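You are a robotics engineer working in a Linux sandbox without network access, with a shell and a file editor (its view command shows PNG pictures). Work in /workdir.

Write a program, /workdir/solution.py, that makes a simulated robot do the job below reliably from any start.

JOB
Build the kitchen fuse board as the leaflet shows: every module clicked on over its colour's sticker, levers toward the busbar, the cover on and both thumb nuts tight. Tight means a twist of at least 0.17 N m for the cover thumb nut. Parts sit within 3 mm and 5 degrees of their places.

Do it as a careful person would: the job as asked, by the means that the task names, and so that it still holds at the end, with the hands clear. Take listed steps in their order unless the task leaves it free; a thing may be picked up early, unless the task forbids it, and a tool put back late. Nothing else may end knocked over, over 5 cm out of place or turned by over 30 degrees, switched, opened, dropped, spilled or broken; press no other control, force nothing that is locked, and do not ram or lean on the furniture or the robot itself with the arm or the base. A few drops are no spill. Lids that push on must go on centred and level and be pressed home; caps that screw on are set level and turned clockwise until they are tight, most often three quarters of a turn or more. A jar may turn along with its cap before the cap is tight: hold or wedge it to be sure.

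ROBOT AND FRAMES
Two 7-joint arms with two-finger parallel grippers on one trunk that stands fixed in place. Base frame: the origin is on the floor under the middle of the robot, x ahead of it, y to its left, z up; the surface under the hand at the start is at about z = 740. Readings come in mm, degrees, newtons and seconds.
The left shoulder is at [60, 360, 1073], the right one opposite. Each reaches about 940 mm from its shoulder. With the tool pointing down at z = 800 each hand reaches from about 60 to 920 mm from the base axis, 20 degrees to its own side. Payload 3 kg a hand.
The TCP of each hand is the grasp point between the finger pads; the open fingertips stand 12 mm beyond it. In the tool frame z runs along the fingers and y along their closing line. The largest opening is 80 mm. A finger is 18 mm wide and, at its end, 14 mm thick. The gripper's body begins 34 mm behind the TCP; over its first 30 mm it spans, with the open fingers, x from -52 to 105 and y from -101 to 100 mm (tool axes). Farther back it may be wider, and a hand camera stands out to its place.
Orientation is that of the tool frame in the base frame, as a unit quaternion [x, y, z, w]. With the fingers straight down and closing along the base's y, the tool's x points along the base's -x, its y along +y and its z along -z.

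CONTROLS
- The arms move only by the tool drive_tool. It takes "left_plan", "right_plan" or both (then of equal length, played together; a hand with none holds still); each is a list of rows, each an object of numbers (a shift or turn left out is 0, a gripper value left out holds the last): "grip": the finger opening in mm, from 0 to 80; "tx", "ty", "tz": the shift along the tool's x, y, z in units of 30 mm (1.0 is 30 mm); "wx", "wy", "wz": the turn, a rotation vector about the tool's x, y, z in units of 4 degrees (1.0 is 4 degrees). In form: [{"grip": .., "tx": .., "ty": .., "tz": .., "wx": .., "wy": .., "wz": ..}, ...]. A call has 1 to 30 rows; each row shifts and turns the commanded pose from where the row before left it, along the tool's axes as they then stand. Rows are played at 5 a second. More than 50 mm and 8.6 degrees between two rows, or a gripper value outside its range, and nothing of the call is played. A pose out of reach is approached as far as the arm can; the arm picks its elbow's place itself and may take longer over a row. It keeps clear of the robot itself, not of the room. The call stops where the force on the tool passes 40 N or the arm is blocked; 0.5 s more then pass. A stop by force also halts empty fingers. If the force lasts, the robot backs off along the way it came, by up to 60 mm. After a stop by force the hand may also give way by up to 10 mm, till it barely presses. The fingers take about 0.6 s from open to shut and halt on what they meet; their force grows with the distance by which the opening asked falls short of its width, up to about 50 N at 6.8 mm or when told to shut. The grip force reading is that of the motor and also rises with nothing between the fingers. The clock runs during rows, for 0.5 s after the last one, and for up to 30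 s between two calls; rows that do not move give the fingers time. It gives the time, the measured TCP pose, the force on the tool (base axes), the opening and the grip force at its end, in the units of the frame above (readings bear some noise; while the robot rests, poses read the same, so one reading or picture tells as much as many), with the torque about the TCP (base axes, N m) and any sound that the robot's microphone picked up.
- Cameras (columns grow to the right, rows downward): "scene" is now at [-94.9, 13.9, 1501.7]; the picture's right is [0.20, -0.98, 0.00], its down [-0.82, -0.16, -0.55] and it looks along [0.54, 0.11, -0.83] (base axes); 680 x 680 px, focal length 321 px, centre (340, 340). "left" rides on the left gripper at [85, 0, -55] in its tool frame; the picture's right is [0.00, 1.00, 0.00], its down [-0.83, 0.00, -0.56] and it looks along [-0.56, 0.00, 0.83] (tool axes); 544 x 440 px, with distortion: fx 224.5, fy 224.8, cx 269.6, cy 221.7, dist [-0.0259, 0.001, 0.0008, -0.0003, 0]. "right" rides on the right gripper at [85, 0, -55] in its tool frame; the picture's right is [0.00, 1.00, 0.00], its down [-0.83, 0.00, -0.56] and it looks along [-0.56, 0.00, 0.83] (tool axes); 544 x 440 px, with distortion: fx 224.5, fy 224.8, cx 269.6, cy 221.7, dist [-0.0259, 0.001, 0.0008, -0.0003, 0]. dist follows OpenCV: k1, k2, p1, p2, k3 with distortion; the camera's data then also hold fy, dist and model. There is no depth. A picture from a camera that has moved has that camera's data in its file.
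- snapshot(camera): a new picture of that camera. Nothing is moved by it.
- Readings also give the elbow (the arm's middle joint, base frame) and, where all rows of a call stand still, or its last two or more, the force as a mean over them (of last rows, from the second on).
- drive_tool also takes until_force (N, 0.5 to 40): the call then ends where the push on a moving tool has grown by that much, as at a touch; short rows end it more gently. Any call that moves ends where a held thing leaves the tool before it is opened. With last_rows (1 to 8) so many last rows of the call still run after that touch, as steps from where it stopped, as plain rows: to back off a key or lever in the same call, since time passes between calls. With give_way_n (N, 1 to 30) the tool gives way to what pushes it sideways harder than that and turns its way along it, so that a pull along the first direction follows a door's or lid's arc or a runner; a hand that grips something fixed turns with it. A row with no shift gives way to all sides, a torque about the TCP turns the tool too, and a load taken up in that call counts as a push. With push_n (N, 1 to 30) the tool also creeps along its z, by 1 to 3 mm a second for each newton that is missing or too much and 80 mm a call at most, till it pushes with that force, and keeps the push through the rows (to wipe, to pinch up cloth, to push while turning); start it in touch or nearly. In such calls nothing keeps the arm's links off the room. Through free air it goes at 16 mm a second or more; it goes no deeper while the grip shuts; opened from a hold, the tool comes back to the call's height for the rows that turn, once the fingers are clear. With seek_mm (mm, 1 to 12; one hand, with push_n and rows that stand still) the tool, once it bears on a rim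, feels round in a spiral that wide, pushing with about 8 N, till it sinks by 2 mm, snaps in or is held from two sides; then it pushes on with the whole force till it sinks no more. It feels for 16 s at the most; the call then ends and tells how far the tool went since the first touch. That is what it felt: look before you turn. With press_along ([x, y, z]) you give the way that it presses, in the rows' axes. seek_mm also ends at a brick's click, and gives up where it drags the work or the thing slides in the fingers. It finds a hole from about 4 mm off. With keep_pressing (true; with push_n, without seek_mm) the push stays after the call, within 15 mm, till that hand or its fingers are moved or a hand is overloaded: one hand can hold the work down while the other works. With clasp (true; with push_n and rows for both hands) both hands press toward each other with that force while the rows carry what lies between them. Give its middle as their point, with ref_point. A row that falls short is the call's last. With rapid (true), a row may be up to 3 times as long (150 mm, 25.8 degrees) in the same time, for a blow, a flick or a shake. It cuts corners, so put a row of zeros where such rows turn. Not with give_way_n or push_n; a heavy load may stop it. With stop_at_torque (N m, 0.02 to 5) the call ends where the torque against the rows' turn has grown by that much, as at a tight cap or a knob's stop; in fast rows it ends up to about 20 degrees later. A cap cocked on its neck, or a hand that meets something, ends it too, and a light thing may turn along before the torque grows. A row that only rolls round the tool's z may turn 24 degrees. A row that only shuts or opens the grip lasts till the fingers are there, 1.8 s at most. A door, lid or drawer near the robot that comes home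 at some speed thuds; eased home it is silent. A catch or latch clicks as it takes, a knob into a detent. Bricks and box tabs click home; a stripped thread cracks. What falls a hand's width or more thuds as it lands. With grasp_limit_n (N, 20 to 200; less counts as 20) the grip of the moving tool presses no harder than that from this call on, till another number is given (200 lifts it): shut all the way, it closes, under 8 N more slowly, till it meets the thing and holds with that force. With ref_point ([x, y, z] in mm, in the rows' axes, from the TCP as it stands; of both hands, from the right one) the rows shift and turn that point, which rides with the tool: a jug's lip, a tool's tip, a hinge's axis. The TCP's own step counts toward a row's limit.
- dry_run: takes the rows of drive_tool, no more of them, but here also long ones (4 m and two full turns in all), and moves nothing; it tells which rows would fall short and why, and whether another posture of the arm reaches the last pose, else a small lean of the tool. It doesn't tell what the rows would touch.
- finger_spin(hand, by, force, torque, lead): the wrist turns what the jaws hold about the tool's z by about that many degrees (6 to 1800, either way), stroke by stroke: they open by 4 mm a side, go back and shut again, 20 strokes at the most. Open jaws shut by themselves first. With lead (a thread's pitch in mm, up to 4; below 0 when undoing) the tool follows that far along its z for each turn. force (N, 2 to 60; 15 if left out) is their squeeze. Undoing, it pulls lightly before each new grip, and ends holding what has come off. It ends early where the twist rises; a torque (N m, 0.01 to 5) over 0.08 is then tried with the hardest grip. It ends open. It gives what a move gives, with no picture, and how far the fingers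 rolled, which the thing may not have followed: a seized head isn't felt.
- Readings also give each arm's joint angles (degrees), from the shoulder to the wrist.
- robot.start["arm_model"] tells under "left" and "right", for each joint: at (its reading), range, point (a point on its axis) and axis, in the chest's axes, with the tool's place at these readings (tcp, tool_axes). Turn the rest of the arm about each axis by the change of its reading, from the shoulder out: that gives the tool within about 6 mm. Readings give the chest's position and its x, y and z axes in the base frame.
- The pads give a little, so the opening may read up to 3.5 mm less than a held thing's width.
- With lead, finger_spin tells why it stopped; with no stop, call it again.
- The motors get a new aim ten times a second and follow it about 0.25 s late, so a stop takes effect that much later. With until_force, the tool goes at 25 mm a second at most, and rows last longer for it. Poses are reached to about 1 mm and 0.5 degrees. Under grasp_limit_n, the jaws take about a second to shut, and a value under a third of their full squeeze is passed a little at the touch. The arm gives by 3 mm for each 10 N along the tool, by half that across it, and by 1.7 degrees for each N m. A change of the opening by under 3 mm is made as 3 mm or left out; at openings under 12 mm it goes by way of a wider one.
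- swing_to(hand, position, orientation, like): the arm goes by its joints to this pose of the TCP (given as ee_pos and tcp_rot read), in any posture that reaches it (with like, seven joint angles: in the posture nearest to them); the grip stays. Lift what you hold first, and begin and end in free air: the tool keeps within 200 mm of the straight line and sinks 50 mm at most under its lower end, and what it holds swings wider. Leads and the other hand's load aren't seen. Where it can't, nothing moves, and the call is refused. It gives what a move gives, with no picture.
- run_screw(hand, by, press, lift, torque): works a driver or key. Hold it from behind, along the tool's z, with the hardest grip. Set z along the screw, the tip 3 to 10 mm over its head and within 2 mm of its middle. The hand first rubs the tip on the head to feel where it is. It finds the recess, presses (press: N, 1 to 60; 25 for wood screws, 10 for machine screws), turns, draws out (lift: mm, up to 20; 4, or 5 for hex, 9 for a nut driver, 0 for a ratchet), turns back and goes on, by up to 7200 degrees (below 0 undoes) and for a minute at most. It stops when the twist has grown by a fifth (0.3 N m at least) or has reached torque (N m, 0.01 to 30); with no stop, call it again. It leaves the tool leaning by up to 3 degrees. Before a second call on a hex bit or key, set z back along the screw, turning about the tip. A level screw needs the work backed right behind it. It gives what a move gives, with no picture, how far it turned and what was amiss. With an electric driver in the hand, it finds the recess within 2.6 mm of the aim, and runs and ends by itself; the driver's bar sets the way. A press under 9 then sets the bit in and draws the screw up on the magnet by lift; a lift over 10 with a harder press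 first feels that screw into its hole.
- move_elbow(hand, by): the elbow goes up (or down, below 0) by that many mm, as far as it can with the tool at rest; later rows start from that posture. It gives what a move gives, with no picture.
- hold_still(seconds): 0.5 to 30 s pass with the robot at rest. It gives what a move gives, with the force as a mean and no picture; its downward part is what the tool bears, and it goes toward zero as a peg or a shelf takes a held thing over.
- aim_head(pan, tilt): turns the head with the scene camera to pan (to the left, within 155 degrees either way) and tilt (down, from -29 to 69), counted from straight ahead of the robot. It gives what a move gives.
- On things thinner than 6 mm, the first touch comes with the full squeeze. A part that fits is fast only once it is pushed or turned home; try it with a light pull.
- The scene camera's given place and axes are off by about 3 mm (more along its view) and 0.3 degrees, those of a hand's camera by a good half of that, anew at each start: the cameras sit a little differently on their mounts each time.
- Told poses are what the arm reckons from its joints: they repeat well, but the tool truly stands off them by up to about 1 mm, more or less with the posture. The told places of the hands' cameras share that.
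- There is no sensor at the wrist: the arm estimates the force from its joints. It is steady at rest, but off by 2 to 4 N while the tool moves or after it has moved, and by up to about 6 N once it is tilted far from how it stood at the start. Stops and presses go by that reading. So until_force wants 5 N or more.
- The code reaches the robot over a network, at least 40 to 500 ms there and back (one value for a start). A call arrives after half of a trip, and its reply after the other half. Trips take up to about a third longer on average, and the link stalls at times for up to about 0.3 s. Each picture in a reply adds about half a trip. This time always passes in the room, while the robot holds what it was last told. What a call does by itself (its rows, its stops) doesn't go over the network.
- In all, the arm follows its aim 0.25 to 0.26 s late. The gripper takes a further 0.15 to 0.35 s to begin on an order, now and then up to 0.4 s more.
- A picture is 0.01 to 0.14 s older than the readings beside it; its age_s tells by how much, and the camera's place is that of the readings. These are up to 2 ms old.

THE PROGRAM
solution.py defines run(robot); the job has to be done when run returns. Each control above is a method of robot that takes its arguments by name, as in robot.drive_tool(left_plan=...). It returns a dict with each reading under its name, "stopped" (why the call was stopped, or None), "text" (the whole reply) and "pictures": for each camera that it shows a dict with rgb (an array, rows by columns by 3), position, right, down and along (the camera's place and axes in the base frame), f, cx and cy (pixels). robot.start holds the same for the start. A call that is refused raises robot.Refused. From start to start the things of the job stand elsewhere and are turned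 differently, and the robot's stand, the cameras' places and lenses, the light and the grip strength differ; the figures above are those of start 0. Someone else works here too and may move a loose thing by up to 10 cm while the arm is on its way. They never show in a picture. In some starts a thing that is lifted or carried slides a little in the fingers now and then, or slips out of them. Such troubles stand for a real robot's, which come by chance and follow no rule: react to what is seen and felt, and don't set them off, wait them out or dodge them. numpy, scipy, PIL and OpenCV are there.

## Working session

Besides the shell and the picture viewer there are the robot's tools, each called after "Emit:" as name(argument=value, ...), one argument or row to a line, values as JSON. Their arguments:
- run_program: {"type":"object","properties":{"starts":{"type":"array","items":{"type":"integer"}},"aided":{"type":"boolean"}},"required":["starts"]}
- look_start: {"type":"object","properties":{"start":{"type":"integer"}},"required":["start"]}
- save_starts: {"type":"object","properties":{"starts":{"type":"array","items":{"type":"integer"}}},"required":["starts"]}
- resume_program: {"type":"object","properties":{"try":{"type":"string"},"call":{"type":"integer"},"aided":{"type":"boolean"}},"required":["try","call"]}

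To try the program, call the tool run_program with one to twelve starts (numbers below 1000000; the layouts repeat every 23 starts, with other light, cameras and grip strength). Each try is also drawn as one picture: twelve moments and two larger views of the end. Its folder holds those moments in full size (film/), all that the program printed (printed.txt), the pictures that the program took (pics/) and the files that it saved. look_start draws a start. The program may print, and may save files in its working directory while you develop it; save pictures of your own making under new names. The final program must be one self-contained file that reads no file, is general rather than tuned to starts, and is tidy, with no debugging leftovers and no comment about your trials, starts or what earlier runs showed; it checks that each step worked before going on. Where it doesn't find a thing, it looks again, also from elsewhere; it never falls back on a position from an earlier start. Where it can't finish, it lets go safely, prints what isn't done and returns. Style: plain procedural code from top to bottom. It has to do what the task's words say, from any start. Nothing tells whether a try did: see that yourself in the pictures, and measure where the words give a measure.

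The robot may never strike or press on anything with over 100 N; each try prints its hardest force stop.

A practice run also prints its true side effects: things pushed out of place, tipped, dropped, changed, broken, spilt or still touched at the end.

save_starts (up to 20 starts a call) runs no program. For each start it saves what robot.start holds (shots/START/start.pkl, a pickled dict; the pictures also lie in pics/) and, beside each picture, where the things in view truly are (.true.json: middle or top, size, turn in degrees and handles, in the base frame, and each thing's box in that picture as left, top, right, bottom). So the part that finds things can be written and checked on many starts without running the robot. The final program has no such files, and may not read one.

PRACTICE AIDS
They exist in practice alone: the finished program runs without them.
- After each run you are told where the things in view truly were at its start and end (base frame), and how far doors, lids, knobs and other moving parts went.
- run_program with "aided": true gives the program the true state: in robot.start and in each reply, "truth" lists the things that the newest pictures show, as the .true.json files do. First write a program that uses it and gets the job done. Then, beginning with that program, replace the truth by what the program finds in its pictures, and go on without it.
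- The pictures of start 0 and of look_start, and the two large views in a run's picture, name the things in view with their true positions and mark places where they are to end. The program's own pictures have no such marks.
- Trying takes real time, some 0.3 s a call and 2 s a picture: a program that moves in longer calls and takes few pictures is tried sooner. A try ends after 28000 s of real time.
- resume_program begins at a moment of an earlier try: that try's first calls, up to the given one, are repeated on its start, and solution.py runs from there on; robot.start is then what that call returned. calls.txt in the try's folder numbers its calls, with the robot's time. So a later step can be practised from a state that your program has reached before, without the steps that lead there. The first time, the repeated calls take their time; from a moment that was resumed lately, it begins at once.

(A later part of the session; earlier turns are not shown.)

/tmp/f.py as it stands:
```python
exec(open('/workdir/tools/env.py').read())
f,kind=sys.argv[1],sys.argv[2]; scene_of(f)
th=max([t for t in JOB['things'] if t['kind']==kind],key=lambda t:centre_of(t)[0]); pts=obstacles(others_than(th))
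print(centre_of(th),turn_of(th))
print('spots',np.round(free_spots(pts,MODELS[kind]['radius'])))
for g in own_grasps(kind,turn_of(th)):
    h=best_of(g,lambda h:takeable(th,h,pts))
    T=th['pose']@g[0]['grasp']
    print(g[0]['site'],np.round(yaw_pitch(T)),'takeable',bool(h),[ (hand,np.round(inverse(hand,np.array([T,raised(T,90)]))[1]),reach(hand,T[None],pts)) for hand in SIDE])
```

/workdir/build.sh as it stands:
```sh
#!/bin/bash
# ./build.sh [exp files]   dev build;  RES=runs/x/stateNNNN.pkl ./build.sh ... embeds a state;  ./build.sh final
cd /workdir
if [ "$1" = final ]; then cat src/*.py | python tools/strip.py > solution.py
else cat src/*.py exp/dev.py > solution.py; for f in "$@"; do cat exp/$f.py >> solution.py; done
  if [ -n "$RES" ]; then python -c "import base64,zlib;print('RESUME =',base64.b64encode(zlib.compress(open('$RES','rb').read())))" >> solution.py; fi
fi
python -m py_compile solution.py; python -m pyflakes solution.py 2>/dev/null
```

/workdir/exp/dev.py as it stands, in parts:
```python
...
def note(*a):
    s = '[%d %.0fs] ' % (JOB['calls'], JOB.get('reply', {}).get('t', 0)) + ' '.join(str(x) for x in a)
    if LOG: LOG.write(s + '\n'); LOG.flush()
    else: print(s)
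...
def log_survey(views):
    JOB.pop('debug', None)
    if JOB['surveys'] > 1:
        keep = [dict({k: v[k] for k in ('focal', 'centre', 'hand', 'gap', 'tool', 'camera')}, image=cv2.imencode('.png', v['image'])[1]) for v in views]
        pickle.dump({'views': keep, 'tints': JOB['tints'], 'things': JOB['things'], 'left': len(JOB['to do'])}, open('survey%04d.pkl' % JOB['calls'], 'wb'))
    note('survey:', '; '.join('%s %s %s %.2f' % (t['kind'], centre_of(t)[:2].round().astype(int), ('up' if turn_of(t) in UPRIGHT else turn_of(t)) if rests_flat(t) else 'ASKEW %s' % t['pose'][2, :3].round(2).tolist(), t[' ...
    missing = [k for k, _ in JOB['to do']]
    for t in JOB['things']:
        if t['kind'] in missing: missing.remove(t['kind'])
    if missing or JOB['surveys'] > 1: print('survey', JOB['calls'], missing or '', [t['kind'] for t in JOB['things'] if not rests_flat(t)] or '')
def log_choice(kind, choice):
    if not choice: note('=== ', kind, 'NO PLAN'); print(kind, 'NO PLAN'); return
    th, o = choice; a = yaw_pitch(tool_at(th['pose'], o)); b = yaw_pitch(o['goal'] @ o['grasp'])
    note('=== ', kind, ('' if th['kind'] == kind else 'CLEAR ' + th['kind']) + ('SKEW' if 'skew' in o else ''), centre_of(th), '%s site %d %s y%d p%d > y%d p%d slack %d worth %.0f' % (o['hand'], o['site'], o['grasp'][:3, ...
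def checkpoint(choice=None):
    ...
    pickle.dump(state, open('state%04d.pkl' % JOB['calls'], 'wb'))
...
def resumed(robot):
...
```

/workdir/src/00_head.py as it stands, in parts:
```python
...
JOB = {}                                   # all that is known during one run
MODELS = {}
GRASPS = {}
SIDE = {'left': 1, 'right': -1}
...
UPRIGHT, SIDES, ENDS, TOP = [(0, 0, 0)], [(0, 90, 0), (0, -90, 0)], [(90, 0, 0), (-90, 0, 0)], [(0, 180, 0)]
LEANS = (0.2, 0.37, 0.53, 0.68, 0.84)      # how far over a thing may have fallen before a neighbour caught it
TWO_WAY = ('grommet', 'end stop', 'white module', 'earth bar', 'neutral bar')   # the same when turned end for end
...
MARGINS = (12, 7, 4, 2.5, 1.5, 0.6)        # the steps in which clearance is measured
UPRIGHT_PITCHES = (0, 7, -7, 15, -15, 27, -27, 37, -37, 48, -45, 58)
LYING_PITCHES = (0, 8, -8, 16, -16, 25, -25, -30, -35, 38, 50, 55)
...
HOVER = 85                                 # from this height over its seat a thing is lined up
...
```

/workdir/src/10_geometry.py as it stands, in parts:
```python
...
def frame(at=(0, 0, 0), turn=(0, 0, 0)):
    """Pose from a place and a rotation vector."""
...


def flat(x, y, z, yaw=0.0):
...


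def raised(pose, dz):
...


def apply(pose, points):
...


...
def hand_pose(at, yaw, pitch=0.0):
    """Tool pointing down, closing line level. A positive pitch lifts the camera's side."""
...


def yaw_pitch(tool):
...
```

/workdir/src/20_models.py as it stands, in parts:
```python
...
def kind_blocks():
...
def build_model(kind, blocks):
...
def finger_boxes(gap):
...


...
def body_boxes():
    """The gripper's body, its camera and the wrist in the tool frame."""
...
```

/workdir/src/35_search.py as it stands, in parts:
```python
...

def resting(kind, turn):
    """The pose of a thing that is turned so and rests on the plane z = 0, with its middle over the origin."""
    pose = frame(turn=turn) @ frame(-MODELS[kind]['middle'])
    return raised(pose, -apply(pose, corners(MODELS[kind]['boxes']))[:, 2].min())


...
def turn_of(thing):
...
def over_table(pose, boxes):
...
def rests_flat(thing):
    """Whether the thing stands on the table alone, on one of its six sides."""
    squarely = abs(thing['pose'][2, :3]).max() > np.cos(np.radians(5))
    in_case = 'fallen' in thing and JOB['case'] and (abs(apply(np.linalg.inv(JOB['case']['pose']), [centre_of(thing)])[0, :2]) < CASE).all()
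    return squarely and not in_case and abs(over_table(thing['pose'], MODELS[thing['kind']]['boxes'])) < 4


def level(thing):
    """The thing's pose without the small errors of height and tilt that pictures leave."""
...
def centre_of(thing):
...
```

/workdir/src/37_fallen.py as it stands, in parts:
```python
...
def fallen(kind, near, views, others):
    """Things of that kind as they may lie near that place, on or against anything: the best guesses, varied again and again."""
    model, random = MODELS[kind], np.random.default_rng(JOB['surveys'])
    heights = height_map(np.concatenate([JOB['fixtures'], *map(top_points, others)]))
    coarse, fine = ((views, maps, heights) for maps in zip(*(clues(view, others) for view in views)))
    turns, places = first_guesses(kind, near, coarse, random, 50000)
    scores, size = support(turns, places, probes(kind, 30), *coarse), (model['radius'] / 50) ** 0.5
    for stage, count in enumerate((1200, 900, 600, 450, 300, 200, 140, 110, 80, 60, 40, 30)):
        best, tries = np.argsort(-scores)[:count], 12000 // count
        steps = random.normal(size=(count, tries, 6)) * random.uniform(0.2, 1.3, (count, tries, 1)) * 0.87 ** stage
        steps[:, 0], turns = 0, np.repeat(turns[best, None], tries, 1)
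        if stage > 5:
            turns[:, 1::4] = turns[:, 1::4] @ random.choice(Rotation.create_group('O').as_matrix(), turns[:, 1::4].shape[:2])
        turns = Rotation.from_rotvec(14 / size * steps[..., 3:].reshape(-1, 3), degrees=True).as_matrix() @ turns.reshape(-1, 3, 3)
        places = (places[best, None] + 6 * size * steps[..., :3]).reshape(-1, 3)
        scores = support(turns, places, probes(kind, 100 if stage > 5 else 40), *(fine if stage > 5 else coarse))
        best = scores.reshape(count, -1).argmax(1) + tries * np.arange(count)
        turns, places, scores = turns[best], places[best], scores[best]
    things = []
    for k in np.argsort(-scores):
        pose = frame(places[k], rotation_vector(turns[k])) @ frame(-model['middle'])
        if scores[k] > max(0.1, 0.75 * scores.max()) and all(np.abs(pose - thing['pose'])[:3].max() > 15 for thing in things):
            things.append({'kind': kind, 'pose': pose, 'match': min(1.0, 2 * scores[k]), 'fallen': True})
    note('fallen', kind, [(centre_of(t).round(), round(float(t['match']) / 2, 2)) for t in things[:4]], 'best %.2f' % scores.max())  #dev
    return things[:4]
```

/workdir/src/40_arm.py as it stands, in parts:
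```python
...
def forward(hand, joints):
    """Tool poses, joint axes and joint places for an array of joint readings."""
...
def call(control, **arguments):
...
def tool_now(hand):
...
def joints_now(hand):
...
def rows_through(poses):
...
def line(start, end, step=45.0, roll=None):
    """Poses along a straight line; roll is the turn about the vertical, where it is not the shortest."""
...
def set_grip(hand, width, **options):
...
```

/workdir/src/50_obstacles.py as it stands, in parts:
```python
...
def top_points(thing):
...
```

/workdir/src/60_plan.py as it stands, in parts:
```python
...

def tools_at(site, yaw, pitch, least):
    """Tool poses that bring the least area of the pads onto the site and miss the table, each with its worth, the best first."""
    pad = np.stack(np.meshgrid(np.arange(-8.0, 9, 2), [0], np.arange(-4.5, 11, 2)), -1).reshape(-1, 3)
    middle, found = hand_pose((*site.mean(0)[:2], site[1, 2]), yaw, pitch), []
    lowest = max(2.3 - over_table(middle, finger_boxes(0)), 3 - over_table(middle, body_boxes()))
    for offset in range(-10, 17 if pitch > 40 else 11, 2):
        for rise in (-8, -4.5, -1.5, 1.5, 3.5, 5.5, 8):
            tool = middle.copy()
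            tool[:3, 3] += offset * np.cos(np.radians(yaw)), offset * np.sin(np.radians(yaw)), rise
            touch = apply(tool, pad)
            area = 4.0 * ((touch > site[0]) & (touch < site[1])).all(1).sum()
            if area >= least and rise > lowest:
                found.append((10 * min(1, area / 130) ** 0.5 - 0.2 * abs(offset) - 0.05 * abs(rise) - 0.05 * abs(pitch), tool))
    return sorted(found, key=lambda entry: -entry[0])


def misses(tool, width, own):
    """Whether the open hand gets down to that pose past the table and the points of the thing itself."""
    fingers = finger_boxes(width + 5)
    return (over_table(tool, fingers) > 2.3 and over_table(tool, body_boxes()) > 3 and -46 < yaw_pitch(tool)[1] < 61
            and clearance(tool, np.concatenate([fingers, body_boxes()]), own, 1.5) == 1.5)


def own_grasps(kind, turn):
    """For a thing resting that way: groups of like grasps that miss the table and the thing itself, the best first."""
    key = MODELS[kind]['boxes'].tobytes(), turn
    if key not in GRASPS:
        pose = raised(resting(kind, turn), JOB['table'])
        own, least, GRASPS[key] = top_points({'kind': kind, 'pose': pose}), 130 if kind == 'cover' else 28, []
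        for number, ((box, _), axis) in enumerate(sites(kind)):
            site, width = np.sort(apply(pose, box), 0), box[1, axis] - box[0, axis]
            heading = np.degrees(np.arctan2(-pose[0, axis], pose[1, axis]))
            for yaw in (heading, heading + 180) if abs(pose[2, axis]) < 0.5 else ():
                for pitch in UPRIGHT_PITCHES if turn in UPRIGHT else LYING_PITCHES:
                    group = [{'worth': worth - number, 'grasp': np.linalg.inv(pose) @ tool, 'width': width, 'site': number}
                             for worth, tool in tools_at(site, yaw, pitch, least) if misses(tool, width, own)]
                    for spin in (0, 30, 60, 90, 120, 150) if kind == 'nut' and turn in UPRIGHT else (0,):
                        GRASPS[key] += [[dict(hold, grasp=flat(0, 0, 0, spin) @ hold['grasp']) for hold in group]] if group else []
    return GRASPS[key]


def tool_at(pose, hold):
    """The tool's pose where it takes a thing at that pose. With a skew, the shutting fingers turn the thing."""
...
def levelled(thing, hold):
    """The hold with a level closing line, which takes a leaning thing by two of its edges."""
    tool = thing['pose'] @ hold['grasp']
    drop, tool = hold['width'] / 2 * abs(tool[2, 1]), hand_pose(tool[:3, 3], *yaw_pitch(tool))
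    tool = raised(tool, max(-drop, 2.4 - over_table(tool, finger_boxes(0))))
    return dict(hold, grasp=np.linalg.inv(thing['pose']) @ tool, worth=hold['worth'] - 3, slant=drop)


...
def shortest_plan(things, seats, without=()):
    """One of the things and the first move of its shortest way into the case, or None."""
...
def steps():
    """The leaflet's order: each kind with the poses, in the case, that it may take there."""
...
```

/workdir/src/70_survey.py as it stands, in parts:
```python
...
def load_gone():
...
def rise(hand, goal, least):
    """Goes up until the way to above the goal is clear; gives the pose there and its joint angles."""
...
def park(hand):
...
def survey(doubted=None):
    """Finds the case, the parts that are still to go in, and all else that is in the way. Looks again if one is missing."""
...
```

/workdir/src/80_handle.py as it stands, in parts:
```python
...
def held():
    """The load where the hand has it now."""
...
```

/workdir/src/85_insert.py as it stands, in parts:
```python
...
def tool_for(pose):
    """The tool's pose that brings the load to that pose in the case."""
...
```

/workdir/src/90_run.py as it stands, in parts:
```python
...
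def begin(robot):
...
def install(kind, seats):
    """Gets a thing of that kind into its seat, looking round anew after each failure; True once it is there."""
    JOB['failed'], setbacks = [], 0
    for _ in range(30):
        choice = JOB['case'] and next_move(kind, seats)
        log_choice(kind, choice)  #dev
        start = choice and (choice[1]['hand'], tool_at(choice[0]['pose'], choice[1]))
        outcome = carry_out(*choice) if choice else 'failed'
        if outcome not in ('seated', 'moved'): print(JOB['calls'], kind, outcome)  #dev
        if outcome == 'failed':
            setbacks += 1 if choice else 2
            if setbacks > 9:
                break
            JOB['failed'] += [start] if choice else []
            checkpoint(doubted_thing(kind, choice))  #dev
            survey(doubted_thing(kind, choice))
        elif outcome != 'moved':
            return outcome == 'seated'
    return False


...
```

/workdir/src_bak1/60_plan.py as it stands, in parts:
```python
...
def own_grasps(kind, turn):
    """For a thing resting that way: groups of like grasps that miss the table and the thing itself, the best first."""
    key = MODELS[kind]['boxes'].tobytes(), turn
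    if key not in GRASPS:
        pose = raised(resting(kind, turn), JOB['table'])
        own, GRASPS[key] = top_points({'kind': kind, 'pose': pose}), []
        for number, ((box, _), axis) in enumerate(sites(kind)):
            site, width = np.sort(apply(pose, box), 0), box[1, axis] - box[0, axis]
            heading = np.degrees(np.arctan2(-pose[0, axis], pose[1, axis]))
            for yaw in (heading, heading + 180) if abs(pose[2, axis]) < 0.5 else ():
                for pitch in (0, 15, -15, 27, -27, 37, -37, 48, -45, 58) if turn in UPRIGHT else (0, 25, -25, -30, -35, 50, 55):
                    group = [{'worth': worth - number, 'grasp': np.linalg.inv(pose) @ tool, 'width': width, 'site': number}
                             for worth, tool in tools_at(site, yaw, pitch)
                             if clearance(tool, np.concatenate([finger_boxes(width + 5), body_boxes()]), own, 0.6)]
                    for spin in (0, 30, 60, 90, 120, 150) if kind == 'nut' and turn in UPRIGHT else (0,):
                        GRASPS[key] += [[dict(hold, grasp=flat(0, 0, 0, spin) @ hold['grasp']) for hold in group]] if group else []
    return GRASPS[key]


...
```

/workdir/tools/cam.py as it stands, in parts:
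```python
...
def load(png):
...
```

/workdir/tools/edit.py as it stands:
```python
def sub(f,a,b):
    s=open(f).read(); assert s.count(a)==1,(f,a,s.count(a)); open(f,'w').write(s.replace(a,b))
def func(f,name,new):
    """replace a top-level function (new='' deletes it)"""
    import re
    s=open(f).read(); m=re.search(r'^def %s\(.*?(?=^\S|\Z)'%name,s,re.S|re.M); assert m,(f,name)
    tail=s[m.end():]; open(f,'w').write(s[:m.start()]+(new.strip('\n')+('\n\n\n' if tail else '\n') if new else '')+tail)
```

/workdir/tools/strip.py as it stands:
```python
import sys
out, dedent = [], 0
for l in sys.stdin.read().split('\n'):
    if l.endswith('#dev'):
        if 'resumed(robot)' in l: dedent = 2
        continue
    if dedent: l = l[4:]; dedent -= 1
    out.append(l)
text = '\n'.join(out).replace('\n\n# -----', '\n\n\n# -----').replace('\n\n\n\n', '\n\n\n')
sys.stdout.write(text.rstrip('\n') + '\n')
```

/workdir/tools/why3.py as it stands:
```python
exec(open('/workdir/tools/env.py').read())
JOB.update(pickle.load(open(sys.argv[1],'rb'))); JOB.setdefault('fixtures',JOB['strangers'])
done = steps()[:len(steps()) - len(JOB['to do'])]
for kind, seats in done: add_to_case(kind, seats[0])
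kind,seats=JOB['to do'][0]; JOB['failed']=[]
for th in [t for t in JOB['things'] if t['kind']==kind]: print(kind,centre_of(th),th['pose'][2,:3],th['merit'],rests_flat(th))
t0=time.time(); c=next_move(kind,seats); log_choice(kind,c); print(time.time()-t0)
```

```bash
cd /workdir; cat tools/lg.sh; W=210 tools/lg.sh 037_start26 194 400 'travel|push'; grep -E "left the tool|failed|fallen" runs/037_start26/log.txt | cut -c1-220
```

```text
#!/bin/bash
# lg.sh RUN FROM TO [pattern to drop]: compact log between two calls
awk -v a=$2 -v b=$3 '{n=substr($1,2)+0; if(n>=a&&n<=b)print}' /workdir/runs/$1/log.txt | grep -v -E "${4:-travel|checkpoint|push \[}" | sed -E 's/ +/ /g; s/\[ /[/g; s/ \]/]/g; s/-0\.([] ])/0\1/g; s/([0-9])\.([] ])/\1\2/g; s/ [0-9]+s\]/]/; s/stopped in row [0-9]+ \((left|right) hand\): //; s/the force on the tool passed its limit/LIMIT/; s/\(the readings are from after the stop\)//; s/drive_tool //' | cut -c1-${W:-190}
[248] fallen busbar [(array([266., 145., 745]), 0.5)] best 0.54
[248] survey: cover [570 -207] up 0.59; case [568 -16] up 0.49; busbar [265 145] ASKEW [-0.0, -0.95, 0.32] 0.62; red module [388 -269] (0, -90, 0) 0.57; yellow module [318 -110] (0, -90, 0) 0.51; green module [
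[248] checkpoint busbar cpu 88
[248] === busbar [265.4 145.4 743.4] right site 1 [0 -6.8 15] y54 p0 > y30 p0 slack 16 worth 20 to [324.2 90.8]
[254] fit seen busbar shift [0.1 0.1 -0.3] turn [1.3 1.1 0] sharp 0.63 n 215 [0.62, 0.62, 0.56]
[256] fit seen busbar shift [0 0 0.5] turn [0.9 1.7 0] sharp 0.64 n 216 [0.63, 0.63, 0.43]
[262] gripped 26.2 of 27.0 off [0.1 -0.2 -0.1]
[266] fit load busbar shift [-0.2 -0.9 0] turn [0.1 0.1 0.1] sharp 0.50 n 172 [0.42, 0.5, 0.46, 0.35]
[269] set down at 1.4 over table 0.2 20.1
[271] === busbar [318 102.8 748] left site 1 [0 -5.2 13.5] y-150 p-30 > y-60 p60 slack 14 worth 25 to [423.8 190.5]
[277] fit seen busbar shift [7.1 -1.7 -0.6] turn [0 0 0.4] sharp 0.41 n 118 [0.33, 0.37, 0.37]
[279] fit seen busbar shift [-1.6 2.4 0.3] turn [0 0 0] sharp 0.29 n 137 [0.11, 0.26, 0.19]
[285] gripped 26.2 of 27.0 off [0 -0.3 -0.1]
[289] fit load busbar shift [-5.8 0.2 5] turn [0 0.3 0] sharp 0.23 n 99 [0.05, 0.09, 0.23, 0.11]
[293] set down at -1.0 over table 62.5 54.4
[295] === busbar [409.9 187.1 809.9] left site 0 [5.5 4.3 24.5] y-150 p55 > y-150 p-35 slack 13 worth 23 to [412.1 183.8]
[300] fit seen busbar shift [-0.6 -2.1 0] turn [0 0 0.1] sharp 0.28 n 108 [0.11, 0.12, 0.13]
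[302] fit seen busbar shift [0.5 -0.6 0.1] turn [0 -0.1 0.5] sharp 0.19 n 132 [0.09, 0.08, 0.09]
[303] checkpoint busbar cpu 106
[357] fallen busbar [(array([408., 189., 810]), 0.5)] best 0.56
[357] survey: cover [569 -207] up 0.67; case [569 -17] up 0.46; red module [388 -269] (0, -90, 0) 0.56; yellow module [317 -111] (0, -90, 0) 0.45; busbar [409 189] (0, -90, 0) 0.45; blue module [407 -160] up 0.
[357] === busbar [408.5 188.8 810.4] left site 0 [5.5 4.3 24.5] y-128 p55 > y-150 p-35 slack 13 worth 24 to [412.1 183.8]
[363] fit seen busbar shift [0.7 -0.2 0] turn [-0.2 0.1 0.4] sharp 0.65 n 108 [0.47, 0.45, 0.46]
[365] fit seen busbar shift [-0.2 -0.1 0.2] turn [0 -0.1 0.4] sharp 0.46 n 134 [0.33, 0.31, 0.34]
[374] gripped 15.0 of 15.9 off [-0.2 0.1 -0.5]
[376] ! swing_to ['it found no way there; nothing moved']
[376] swing refused [46.5 6.4 0.7 150 -66.2 61.8 -26.5] [16.7 15.5 0 139.6 30.8 54.6 -158] 56 False
[381] fit load busbar shift [0.4 -0.3 9.1] turn [-0.1 3.4 0] sharp 0.60 n 146 [0.48, 0.6, 0.54, 0.48]
[385] set down at -2.7 over table 14.3 8.7
[387] === busbar [410.8 187.9 753.5] right site 0 [-1 4.3 25.5] y30 p0 > y-178 p0 slack 13 worth 20 SEAT
[394] fit seen busbar shift [5 3.8 0.4] turn [0 0 0.3] sharp 0.72 n 339 [0.36, 0.58, 0.47]
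[396] fit seen busbar shift [0.5 0.4 0.2] turn [-0.1 -0.1 0.1] sharp 0.65 n 325 [0.54, 0.54, 0.54]
[248 379s] fallen busbar [(array([266., 145., 745.]), 0.5)] best 0.54
[357 578s] fallen busbar [(array([408., 189., 810.]), 0.5)] best 0.56
[512 863s]    ! drive_tool  ['stopped in row 2 (left hand): the held thing left the tool']
[569 946s] fallen earth bar [(array([ 311., -242.,  748.]), 0.48)] best 0.48
[754 1271s]    ! drive_tool  ['stopped in row 1 (left hand): the held thing left the tool']
[811 1354s] fallen yellow module [(array([ 319., -110.,  757.]), 0.5)] best 0.58
[874 1479s] fallen yellow module [(array([ 322., -197.,  759.]), 0.5)] best 0.61
```

```bash
cd /workdir; W=230 tools/lg.sh 037_start26 745 890 'travel|push|survey:'; grep -E "^\[(811|874) " runs/037_start26/log.txt | grep -o "yellow module \[[^;]*;"
```

```text
[745] fit seen yellow module shift [0.2 -0.4 -0.2] turn [0 -0.1 -0.2] sharp 0.62 n 402 [0.54, 0.54, 0.54]
[747] fit seen yellow module shift [0.2 -0.3 0.3] turn [0.1 -0.1 0.1] sharp 0.56 n 382 [0.47, 0.47, 0.47]
[753] gripped 44.8 of 45.0 off [-0.1 0.2 -0.4]
[754] ! ['the held thing left the tool']
[755] put back 0.0
[757] checkpoint yellow module cpu 337
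[811] fallen yellow module [(array([319., -110., 757]), 0.5)] best 0.58
[811] === yellow module [319.7 -109.7 758.4] left site 0 [19 0 59] y21 p0 > y0 p0 slack 14 worth 29 to [503.1 195]
[817] fit seen yellow module shift [-0.2 -0.3 -0.4] turn [0 0 0] sharp 0.70 n 216 [0.61, 0.61, 0.61]
[819] fit seen yellow module shift [-1.6 0.3 0] turn [0 0 1.3] sharp 0.06 n 247 [0.01, 0.01, 0.01]
[820] checkpoint yellow module cpu 399
[874] fallen yellow module [(array([322., -197., 759]), 0.5)] best 0.61
[874] === yellow module [321.7 -197.7 758] left site 0 [16 0 59] y-158 p0 > y180 p0 slack 14 worth 29 to [503.1 195]
[880] fit seen yellow module shift [0.5 0.5 0] turn [0 0 0] sharp 0.62 n 404 [0.54, 0.54, 0.54]
[882] fit seen yellow module shift [-0.1 -0.5 0.5] turn [0.1 -0.1 0] sharp 0.55 n 378 [0.47, 0.47, 0.47]
[888] gripped 44.8 of 45.0 off [-0.5 0 -0.1]
yellow module [ 320 -110] (0, -90, 0) 0.56;
yellow module [ 322 -198] (0, -90, 0) 0.61;
```

```bash
cd /workdir; export OMP_NUM_THREADS=1; python - <<'E'
exec(open('tools/edit.py').read())
sub('src/35_search.py',"    pose = frame(turn=turn) @ frame(-MODELS[kind]['middle'])\n","    pose = frame(turn=ON_TEETH if kind == 'busbar' and turn == ENDS[1] else turn) @ frame(-MODELS[kind]['middle'])\n")
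sub('src/35_search.py',"    squarely = abs(thing['pose'][2, :3]).max() > np.cos(np.radians(5))\n","    squarely = resting(thing['kind'], turn_of(thing))[2, :3] @ thing['pose'][2, :3] > np.cos(np.radians(5))\n")
sub('src/35_search.py',"def resting(kind, turn):","def resting(kind, turn):")
sub('src/00_head.py',"LEANS = (","ON_TEETH = (-69.5, 0, 0)                   # the busbar's teeth prop it up on that side\nLEANS = (")
E
cat > exp/e21.py <<'E'

plain_take, DROPPED = take, set()
def take(thing, option):
    if not plain_take(thing, option): return False
    left = len(JOB['to do']); rng = np.random.default_rng([int(JOB['chest'][0, 3] * 1e3) % 1000, int(JOB['seed']), left, len(DROPPED) + JOB['surveys']])
    chance = {'busbar': 0.6, 'cover': 0.5, 'nut': 0.3}.get(thing['kind'], 0.22)
    if left in DROPPED or rng.random() > chance: return True
    DROPPED.add(left); hand = option['hand']
    JOB['case as seen'] = JOB['case']['pose']
    goal = tool_for(raised(option['seat'], HOVER)) if 'seat' in option else raised(option['goal'] @ option['grasp'], 30)
    if rng.random() < 0.2:
        rows = rows_through(line(tool_now(hand), raised(tool_now(hand), 100), 20)); k = int(rng.integers(0, 3))
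    else:
        above, joints = rise(hand, goal, 0)
        if load_gone(): return True
        count = int(max(np.linalg.norm(above[:3, 3] - tool_now(hand)[:3, 3]) / 25, abs(joints - joints_now(hand)).max() / 5)) + 3
        rows = rows_through(forward(hand, np.linspace(joints_now(hand), joints, count))[0]); k = int(rng.random() ** 0.8 * len(rows))
    rows = rows[:k + 3]; rows[k]['grip'] = min(80.0, option['width'] + 14.0)
    for first in range(0, len(rows), 30): call('drive_tool', **{hand + '_plan': rows[first:first + 30]})
    set_grip(hand, 0)
    where = apply(np.linalg.inv(JOB['case']['pose']), [centre_of(held())])[0].round().astype(int)
    note('DROP', thing['kind'], where); print(JOB['calls'], 'DROP', thing['kind'])
    return True
def run(robot):
    if not resumed(robot):
        begin(robot); survey()
    JOB['seed'] = centre_of(JOB['case'])[0] * 10 + SALT
    checkpoint()
    while JOB['to do']:
        if not install(*JOB['to do'][0]):
            print(JOB['calls'], 'GAVE UP', JOB['to do'][0][0]); note('GAVE UP')
            if JOB['to do'][0][0] in ('cover', 'nut') or not JOB['case']: break
        JOB['to do'].pop(0); checkpoint()
    for hand in sorted(SIDE, key=lambda hand: hand != JOB['hand']): park(hand)
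SALT = 0
E
sed -i "s/    if missing or JOB\['surveys'\] > 1: print(/    if missing: print(/" exp/dev.py
sed -i "s/        if outcome not in ('seated', 'moved'): print(JOB\['calls'\], kind, outcome)  #dev/        if outcome not in ('seated', 'moved'): print(JOB['calls'], kind[:7], outcome[:4], end='; ')  #dev/" src/90_run.py
sed -i "s/print(JOB\['calls'\], 'DROP', thing\['kind'\])/print('D', end=' ')/" exp/e21.py
./build.sh e21; cat >> tools/why3.py <<'E'
if len(sys.argv)>2:
    th['pose']=level(th)
    for xy in ((265,145),(400,200),(450,-250),(700,200)):
      for yaw in (0,90):
        th['pose']=flat(*xy,JOB['table'],yaw)@resting(kind,turn_of(th)); t0=time.time(); c=shortest_plan([th],seats); log_choice(kind,c); print(c and turn_of(dict(th,pose=c[1]['goal'])),time.time()-t0)
E
python tools/why3.py runs/036_start26/state0236.pkl x 2>&1 | tail -n 30 | cut -c1-200
```

```text
busbar [265.42 145.25 743.45] [ 0.   -0.93  0.35] 0.32623804993951894 True
[236 0s] ===  busbar  [265.42 145.25 743.45] right site 1 [ 0.  -8.6 16.7] y54 p0 > y30 p0 slack 14 worth 19 to [324.58  92.74]
3.057837963104248
[236 0s] ===  busbar NO PLAN
busbar NO PLAN
None 1.3108789920806885
[236 0s] ===  busbar NO PLAN
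busbar NO PLAN
None 1.2550675868988037
[236 0s] ===  busbar NO PLAN
busbar NO PLAN
None 1.2420220375061035
[236 0s] ===  busbar NO PLAN
busbar NO PLAN
None 1.0852088928222656
[236 0s] ===  busbar NO PLAN
busbar NO PLAN
None 0.5094914436340332
[236 0s] ===  busbar NO PLAN
busbar NO PLAN
None 0.6082754135131836
[236 0s] ===  busbar NO PLAN
busbar NO PLAN
None 1.1893997192382812
[236 0s] ===  busbar NO PLAN
busbar NO PLAN
None 1.2332491874694824
```

```bash
cd /workdir; export OMP_NUM_THREADS=1; cat > /tmp/b.py <<'E'
exec(open('/workdir/tools/env.py').read())
for turn in ENDS+SIDES:
    pose=raised(resting('busbar',turn),740)
    print(turn,[(g[0]['site'],int(round(yaw_pitch(pose@g[0]['grasp'])[1])),len(g),round(g[0]['worth'],1),round(over_table(pose@g[0]['grasp'],finger_boxes(0)),1)) for g in own_grasps('busbar',turn)][:14])
E
python /tmp/b.py
```

```text
(90, 0, 0) [(1, 0, 6, np.float64(3.9), np.float64(3.4)), (1, 0, 6, np.float64(3.9), np.float64(3.4))]
(-90, 0, 0) [(1, 0, 11, np.float64(4.0), np.float64(2.9)), (1, 8, 7, np.float64(3.7), np.float64(4.3)), (1, -8, 7, np.float64(3.7), np.float64(4.3)), (1, 16, 6, np.float64(2.8), np.float64(3.4)), (1, -16, 6, np.float64(2.8), np.float64(3.4)), (1, 25, 5, np.float64(2.0), np.float64(2.7)), (1, -25, 5, np.float64(2.0), np.float64(2.7)), (1, 0, 11, np.float64(4.0), np.float64(2.9)), (1, 8, 7, np.float64(3.7), np.float64(4.3)), (1, -8, 7, np.float64(3.7), np.float64(4.3)), (1, 16, 6, np.float64(2.8), np.float64(3.4)), (1, -16, 6, np.float64(2.8), np.float64(3.4)), (1, 25, 5, np.float64(2.0), np.float64(2.7)), (1, -25, 5, np.float64(2.0), np.float64(2.7))]
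(0, 90, 0) [(0, 38, 19, np.float64(6.4), np.float64(58.8)), (0, 50, 54, 7.3, np.float64(62.7)), (0, 55, 59, 7.0, np.float64(63.1)), (0, -35, 4, np.float64(2.7), np.float64(72.4)), (0, 50, 3, np.float64(0.4), np.float64(62.7)), (0, 55, 12, np.float64(4.5), np.float64(59.6)), (1, 38, 17, np.float64(4.8), np.float64(56.8)), (1, 50, 50, 6.1, np.float64(57.2)), (1, 55, 53, 5.8, np.float64(57.6)), (1, 50, 28, 5.7, np.float64(57.2)), (1, 55, 41, 5.8, np.float64(57.6))]
(0, -90, 0) [(0, 50, 3, np.float64(0.4), np.float64(60.7)), (0, 55, 12, np.float64(4.5), np.float64(57.6)), (0, 38, 17, np.float64(6.4), np.float64(56.8)), (0, 50, 54, 7.3, np.float64(60.7)), (0, 55, 59, 7.0, np.float64(61.1)), (1, 38, 1, np.float64(-0.3), np.float64(66.3)), (1, 50, 28, 5.7, np.float64(57.2)), (1, 55, 41, 5.8, np.float64(57.6)), (1, 38, 17, np.float64(4.8), np.float64(56.8)), (1, 50, 50, 6.1, np.float64(57.2)), (1, 55, 53, 5.8, np.float64(57.6))]
```

```bash
cd /workdir; export OMP_NUM_THREADS=1; cat > tools/cover_all.py <<'E'
# every kind x every rest on an open table: moves of the shortest plan
exec(open('/workdir/tools/env.py').read())
JOB.update(pickle.load(open('runs/036_start26/state0236.pkl','rb'))); JOB['failed']=[]
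JOB['things']=[JOB['case']]; JOB['strangers']=JOB['strangers'][:1]; build_model('case',kind_blocks()['case'])
for kind in sys.argv[1:] or ['grommet','busbar','earth bar','red module','blue module','white module','end stop','nut','cover']:
    seats=dict(steps())[kind]; s='%-13s'%kind
    for turn in UPRIGHT+SIDES+ENDS+TOP:
        th={'kind':kind,'number':99,'pose':flat(420,220,JOB['table'],40)@resting(kind,turn)}; chain=''
        for n in range(5):
            c=shortest_plan([th],seats)
            if not c: chain+='X'; break
            chain+='%d/%d '%(c[1]['site'],round(yaw_pitch(tool_at(th['pose'],c[1]))[1]))
            if 'seat' in c[1]: break
            th=dict(th,pose=c[1]['goal'])
        s+=' | '+chain
    print(s,flush=True)
E
time python tools/cover_all.py
```

```text
grommet       | 0/0  | 1/55 0/0  | 1/55 0/0  | 0/55 0/0  | 0/-35 0/0  | 0/55 0/-35 0/0 
busbar        | 0/0  | 0/55 0/0  | 0/55 0/0  | X | X | X
earth bar     | 0/37  | 0/-35 0/37  | 0/-35 0/37  | 1/55 0/27  | 1/-35 0/27  | 1/-35 1/55 0/27 
red module    | 0/0  | 0/-30 0/0  | 0/-30 0/-7  | 1/-30 0/-7  | 1/-30 0/0  | 1/-30 1/-30 0/-7 
blue module   | 0/0  | 0/-30 0/0  | 0/-30 0/-7  | 1/-30 0/-7  | 1/-30 0/0  | 1/-30 1/-30 0/-7 
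white module  | 0/0  | 0/-30 0/0  | 0/-30 0/-7  | 1/-30 0/-7  | 1/-30 0/0  | 1/-30 1/-30 0/-7 
end stop      | 0/37  | 0/50 0/37  | 0/50 0/37  | 1/55 0/0  | 1/-35 0/0  | 1/55 1/55 0/0 
nut           | 0/0  | X | X | X | X | X
cover         | 0/0  | X | X | X | X | X
real	2m59.427s
user	2m57.366s
sys	0m0.724s
```

```bash
cd /workdir; export OMP_NUM_THREADS=1; python - <<'E'
exec(open('tools/edit.py').read())
func('src/60_plan.py','tools_at','''def tools_at(site, yaw, pitch, least, spare):
    """Tool poses that bring the least area of the pads onto the site and miss the table, each with its worth, the best first."""
    pad = np.stack(np.meshgrid(np.arange(-8.0, 9, 2), [0], np.arange(-4.5, 11, 2)), -1).reshape(-1, 3)
    middle, found = hand_pose((*site.mean(0)[:2], site[1, 2]), yaw, pitch), []
    lowest = max(spare - over_table(middle, finger_boxes(0)), 3 - over_table(middle, body_boxes()))
    for offset in range(-10, 17 if pitch > 40 else 11, 2):
        for rise in (-8, -4.5, -1.5, 1.5, 3.5, 5.5, 8) if spare == SPARE else (lowest + 0.1,):
            tool = middle.copy()
            tool[:3, 3] += offset * np.cos(np.radians(yaw)), offset * np.sin(np.radians(yaw)), rise
            touch = apply(tool, pad)
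            area = 4.0 * ((touch > site[0]) & (touch < site[1])).all(1).sum()
            if area >= least and rise > lowest:
                found.append((10 * min(1, area / 130) ** 0.5 - 0.2 * abs(offset) - 0.05 * abs(rise) - 0.05 * abs(pitch), tool))
    return sorted(found, key=lambda entry: -entry[0])
''')
sub('src/60_plan.py',"def misses(tool, width, own):","def misses(tool, width, own, spare=SPARE):")
sub('src/60_plan.py',"over_table(tool, fingers) > 2.3 and","over_table(tool, fingers) > spare and")
sub('src/60_plan.py',"""        own, least, GRASPS[key] = top_points({'kind': kind, 'pose': pose}), 130 if kind == 'cover' else 28, []
""","""        own, GRASPS[key] = top_points({'kind': kind, 'pose': pose}), []
        least, spare = (16, SKIM) if kind in ('busbar', 'nut') and turn in ENDS + TOP else (130 if kind == 'cover' else 28, SPARE)
""")
sub('src/60_plan.py',"in tools_at(site, yaw, pitch, least) if misses(tool, width, own)]","in tools_at(site, yaw, pitch, least, spare) if misses(tool, width, own, spare)]")
sub('src/60_plan.py',"2.4 - over_table(tool, finger_boxes(0))","SPARE + 0.1 - over_table(tool, finger_boxes(0))")
sub('src/00_head.py',"UPRIGHT_PITCHES =","SPARE, SKIM = 2.3, 1.0                     # the fingertips' least height over the table: as a rule, and for what lies low\nUPRIGHT_PITCHES =")
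sub('src/37_fallen.py',"""        if scores[k] > max(""","""        if kind == 'nut':  # being round, it may as well have its x level
            pose = pose @ flat(0, 0, 0, np.degrees(np.arctan2(-pose[2, 0], pose[2, 1])))
        if scores[k] > max(""")
E
sed -i "s/for turn in ENDS+SIDES:/for k,turn in [(k,t) for k in ('busbar','nut') for t in ENDS+TOP]:/; s/'busbar',turn/k,turn/g; s/round(g\[0\]\['worth'\],1),round(\(.*\),1)) for/float(round(g[0]['worth'],1)),float(round(\1,1))) for/" /tmp/b.py; python /tmp/b.py; python tools/cover_all.py busbar nut
```

```text
(90, 0, 0) [(1, 0, 11, 6.2, 1.1), (1, 8, 11, 5.3, 1.1), (1, -8, 11, 5.3, 1.1), (1, 16, 11, 3.6, 1.1), (1, -16, 11, 3.6, 1.1), (1, 25, 10, 2.3, 1.1), (1, -25, 10, 2.3, 1.1), (1, -30, 10, 1.7, 1.1), (1, -35, 7, 0.3, 2.2), (1, 38, 10, 1.0, 1.1), (1, 50, 1, -2.0, 1.1), (1, 0, 11, 6.2, 1.1), (1, 8, 11, 5.3, 1.1), (1, -8, 11, 5.3, 1.1)]
(-90, 0, 0) [(1, 0, 11, 4.1, 1.1), (1, 8, 11, 4.2, 1.1), (1, -8, 11, 4.2, 1.1), (1, 16, 11, 3.5, 1.1), (1, -16, 11, 3.5, 1.1), (1, 25, 11, 3.0, 1.1), (1, -25, 11, 3.0, 1.1), (1, -30, 11, 2.1, 1.1), (1, -35, 10, 1.5, 2.2), (1, 38, 10, 1.4, 1.1), (1, 0, 11, 4.1, 1.1), (1, 8, 11, 4.2, 1.1), (1, -8, 11, 4.2, 1.1), (1, 16, 11, 3.5, 1.1)]
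(0, 180, 0) [(0, 0, 11, 8.9, 1.1), (0, 8, 11, 7.7, 1.1), (0, -8, 11, 7.7, 1.1), (0, 16, 11, 6.3, 1.1), (0, -16, 11, 6.3, 1.1), (0, 25, 11, 4.7, 1.1), (0, -25, 11, 4.7, 1.1), (0, -30, 11, 4.2, 1.1), (0, -35, 11, 2.8, 2.2), (0, 0, 11, 8.9, 1.1), (0, 8, 11, 7.7, 1.1), (0, -8, 11, 7.7, 1.1), (0, 16, 11, 6.3, 1.1), (0, -16, 11, 6.3, 1.1)]
(90, 0, 0) [(0, 0, 11, 8.0, 1.1), (0, 8, 11, 7.4, 1.1), (0, -8, 11, 7.4, 1.1), (0, 16, 11, 6.8, 1.1), (0, -16, 11, 6.8, 1.1), (0, 25, 11, 6.5, 1.1), (0, -25, 11, 6.5, 1.1), (0, -30, 11, 6.2, 1.1), (0, -35, 11, 5.7, 2.2), (0, 38, 11, 5.6, 1.1), (0, 50, 12, 5.1, 1.1), (0, 55, 9, 3.3, 5.5), (0, 0, 11, 8.0, 1.1), (0, 8, 11, 7.4, 1.1)]
(-90, 0, 0) [(0, 0, 11, 8.0, 1.1), (0, 8, 11, 7.4, 1.1), (0, -8, 11, 7.4, 1.1), (0, 16, 11, 6.8, 1.1), (0, -16, 11, 6.8, 1.1), (0, 25, 11, 6.5, 1.1), (0, -25, 11, 6.5, 1.1), (0, -30, 11, 6.2, 1.1), (0, -35, 11, 5.7, 2.2), (0, 38, 11, 5.6, 1.1), (0, 50, 12, 5.1, 1.1), (0, 55, 9, 3.3, 5.5), (0, 0, 11, 8.0, 1.1), (0, 8, 11, 7.4, 1.1)]
(0, 180, 0) [(0, 0, 11, 6.8, 1.1), (0, 8, 10, 6.3, 1.1), (0, -8, 10, 6.3, 1.1), (0, 16, 10, 5.7, 1.1), (0, -16, 10, 5.7, 1.1), (0, 25, 9, 5.0, 1.1), (0, -25, 9, 5.0, 1.1), (0, -30, 9, 4.9, 1.1), (0, -35, 8, 4.4, 2.2), (0, 38, 10, 4.5, 1.1), (0, 50, 10, 4.2, 1.1), (0, 55, 5, 1.5, 5.5), (0, 0, 11, 6.8, 1.1), (0, 8, 10, 6.3, 1.1)]
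busbar        | 0/0  | 0/55 0/0  | 0/55 0/0  | 1/-30 0/-35 0/0  | 1/-30 0/-35 0/0  | 0/-30 0/55 0/0 
nut           | 0/0  | X | X | 0/55 0/0  | X | X
```

```bash
cd /workdir; export OMP_NUM_THREADS=1; ./build.sh e21; cp -r src src_bak5; rm -f runs/0[0-2]*/i0*.png runs/0[0-2]*/i1*.png; du -sh runs
```

```text
3.1G	runs
```

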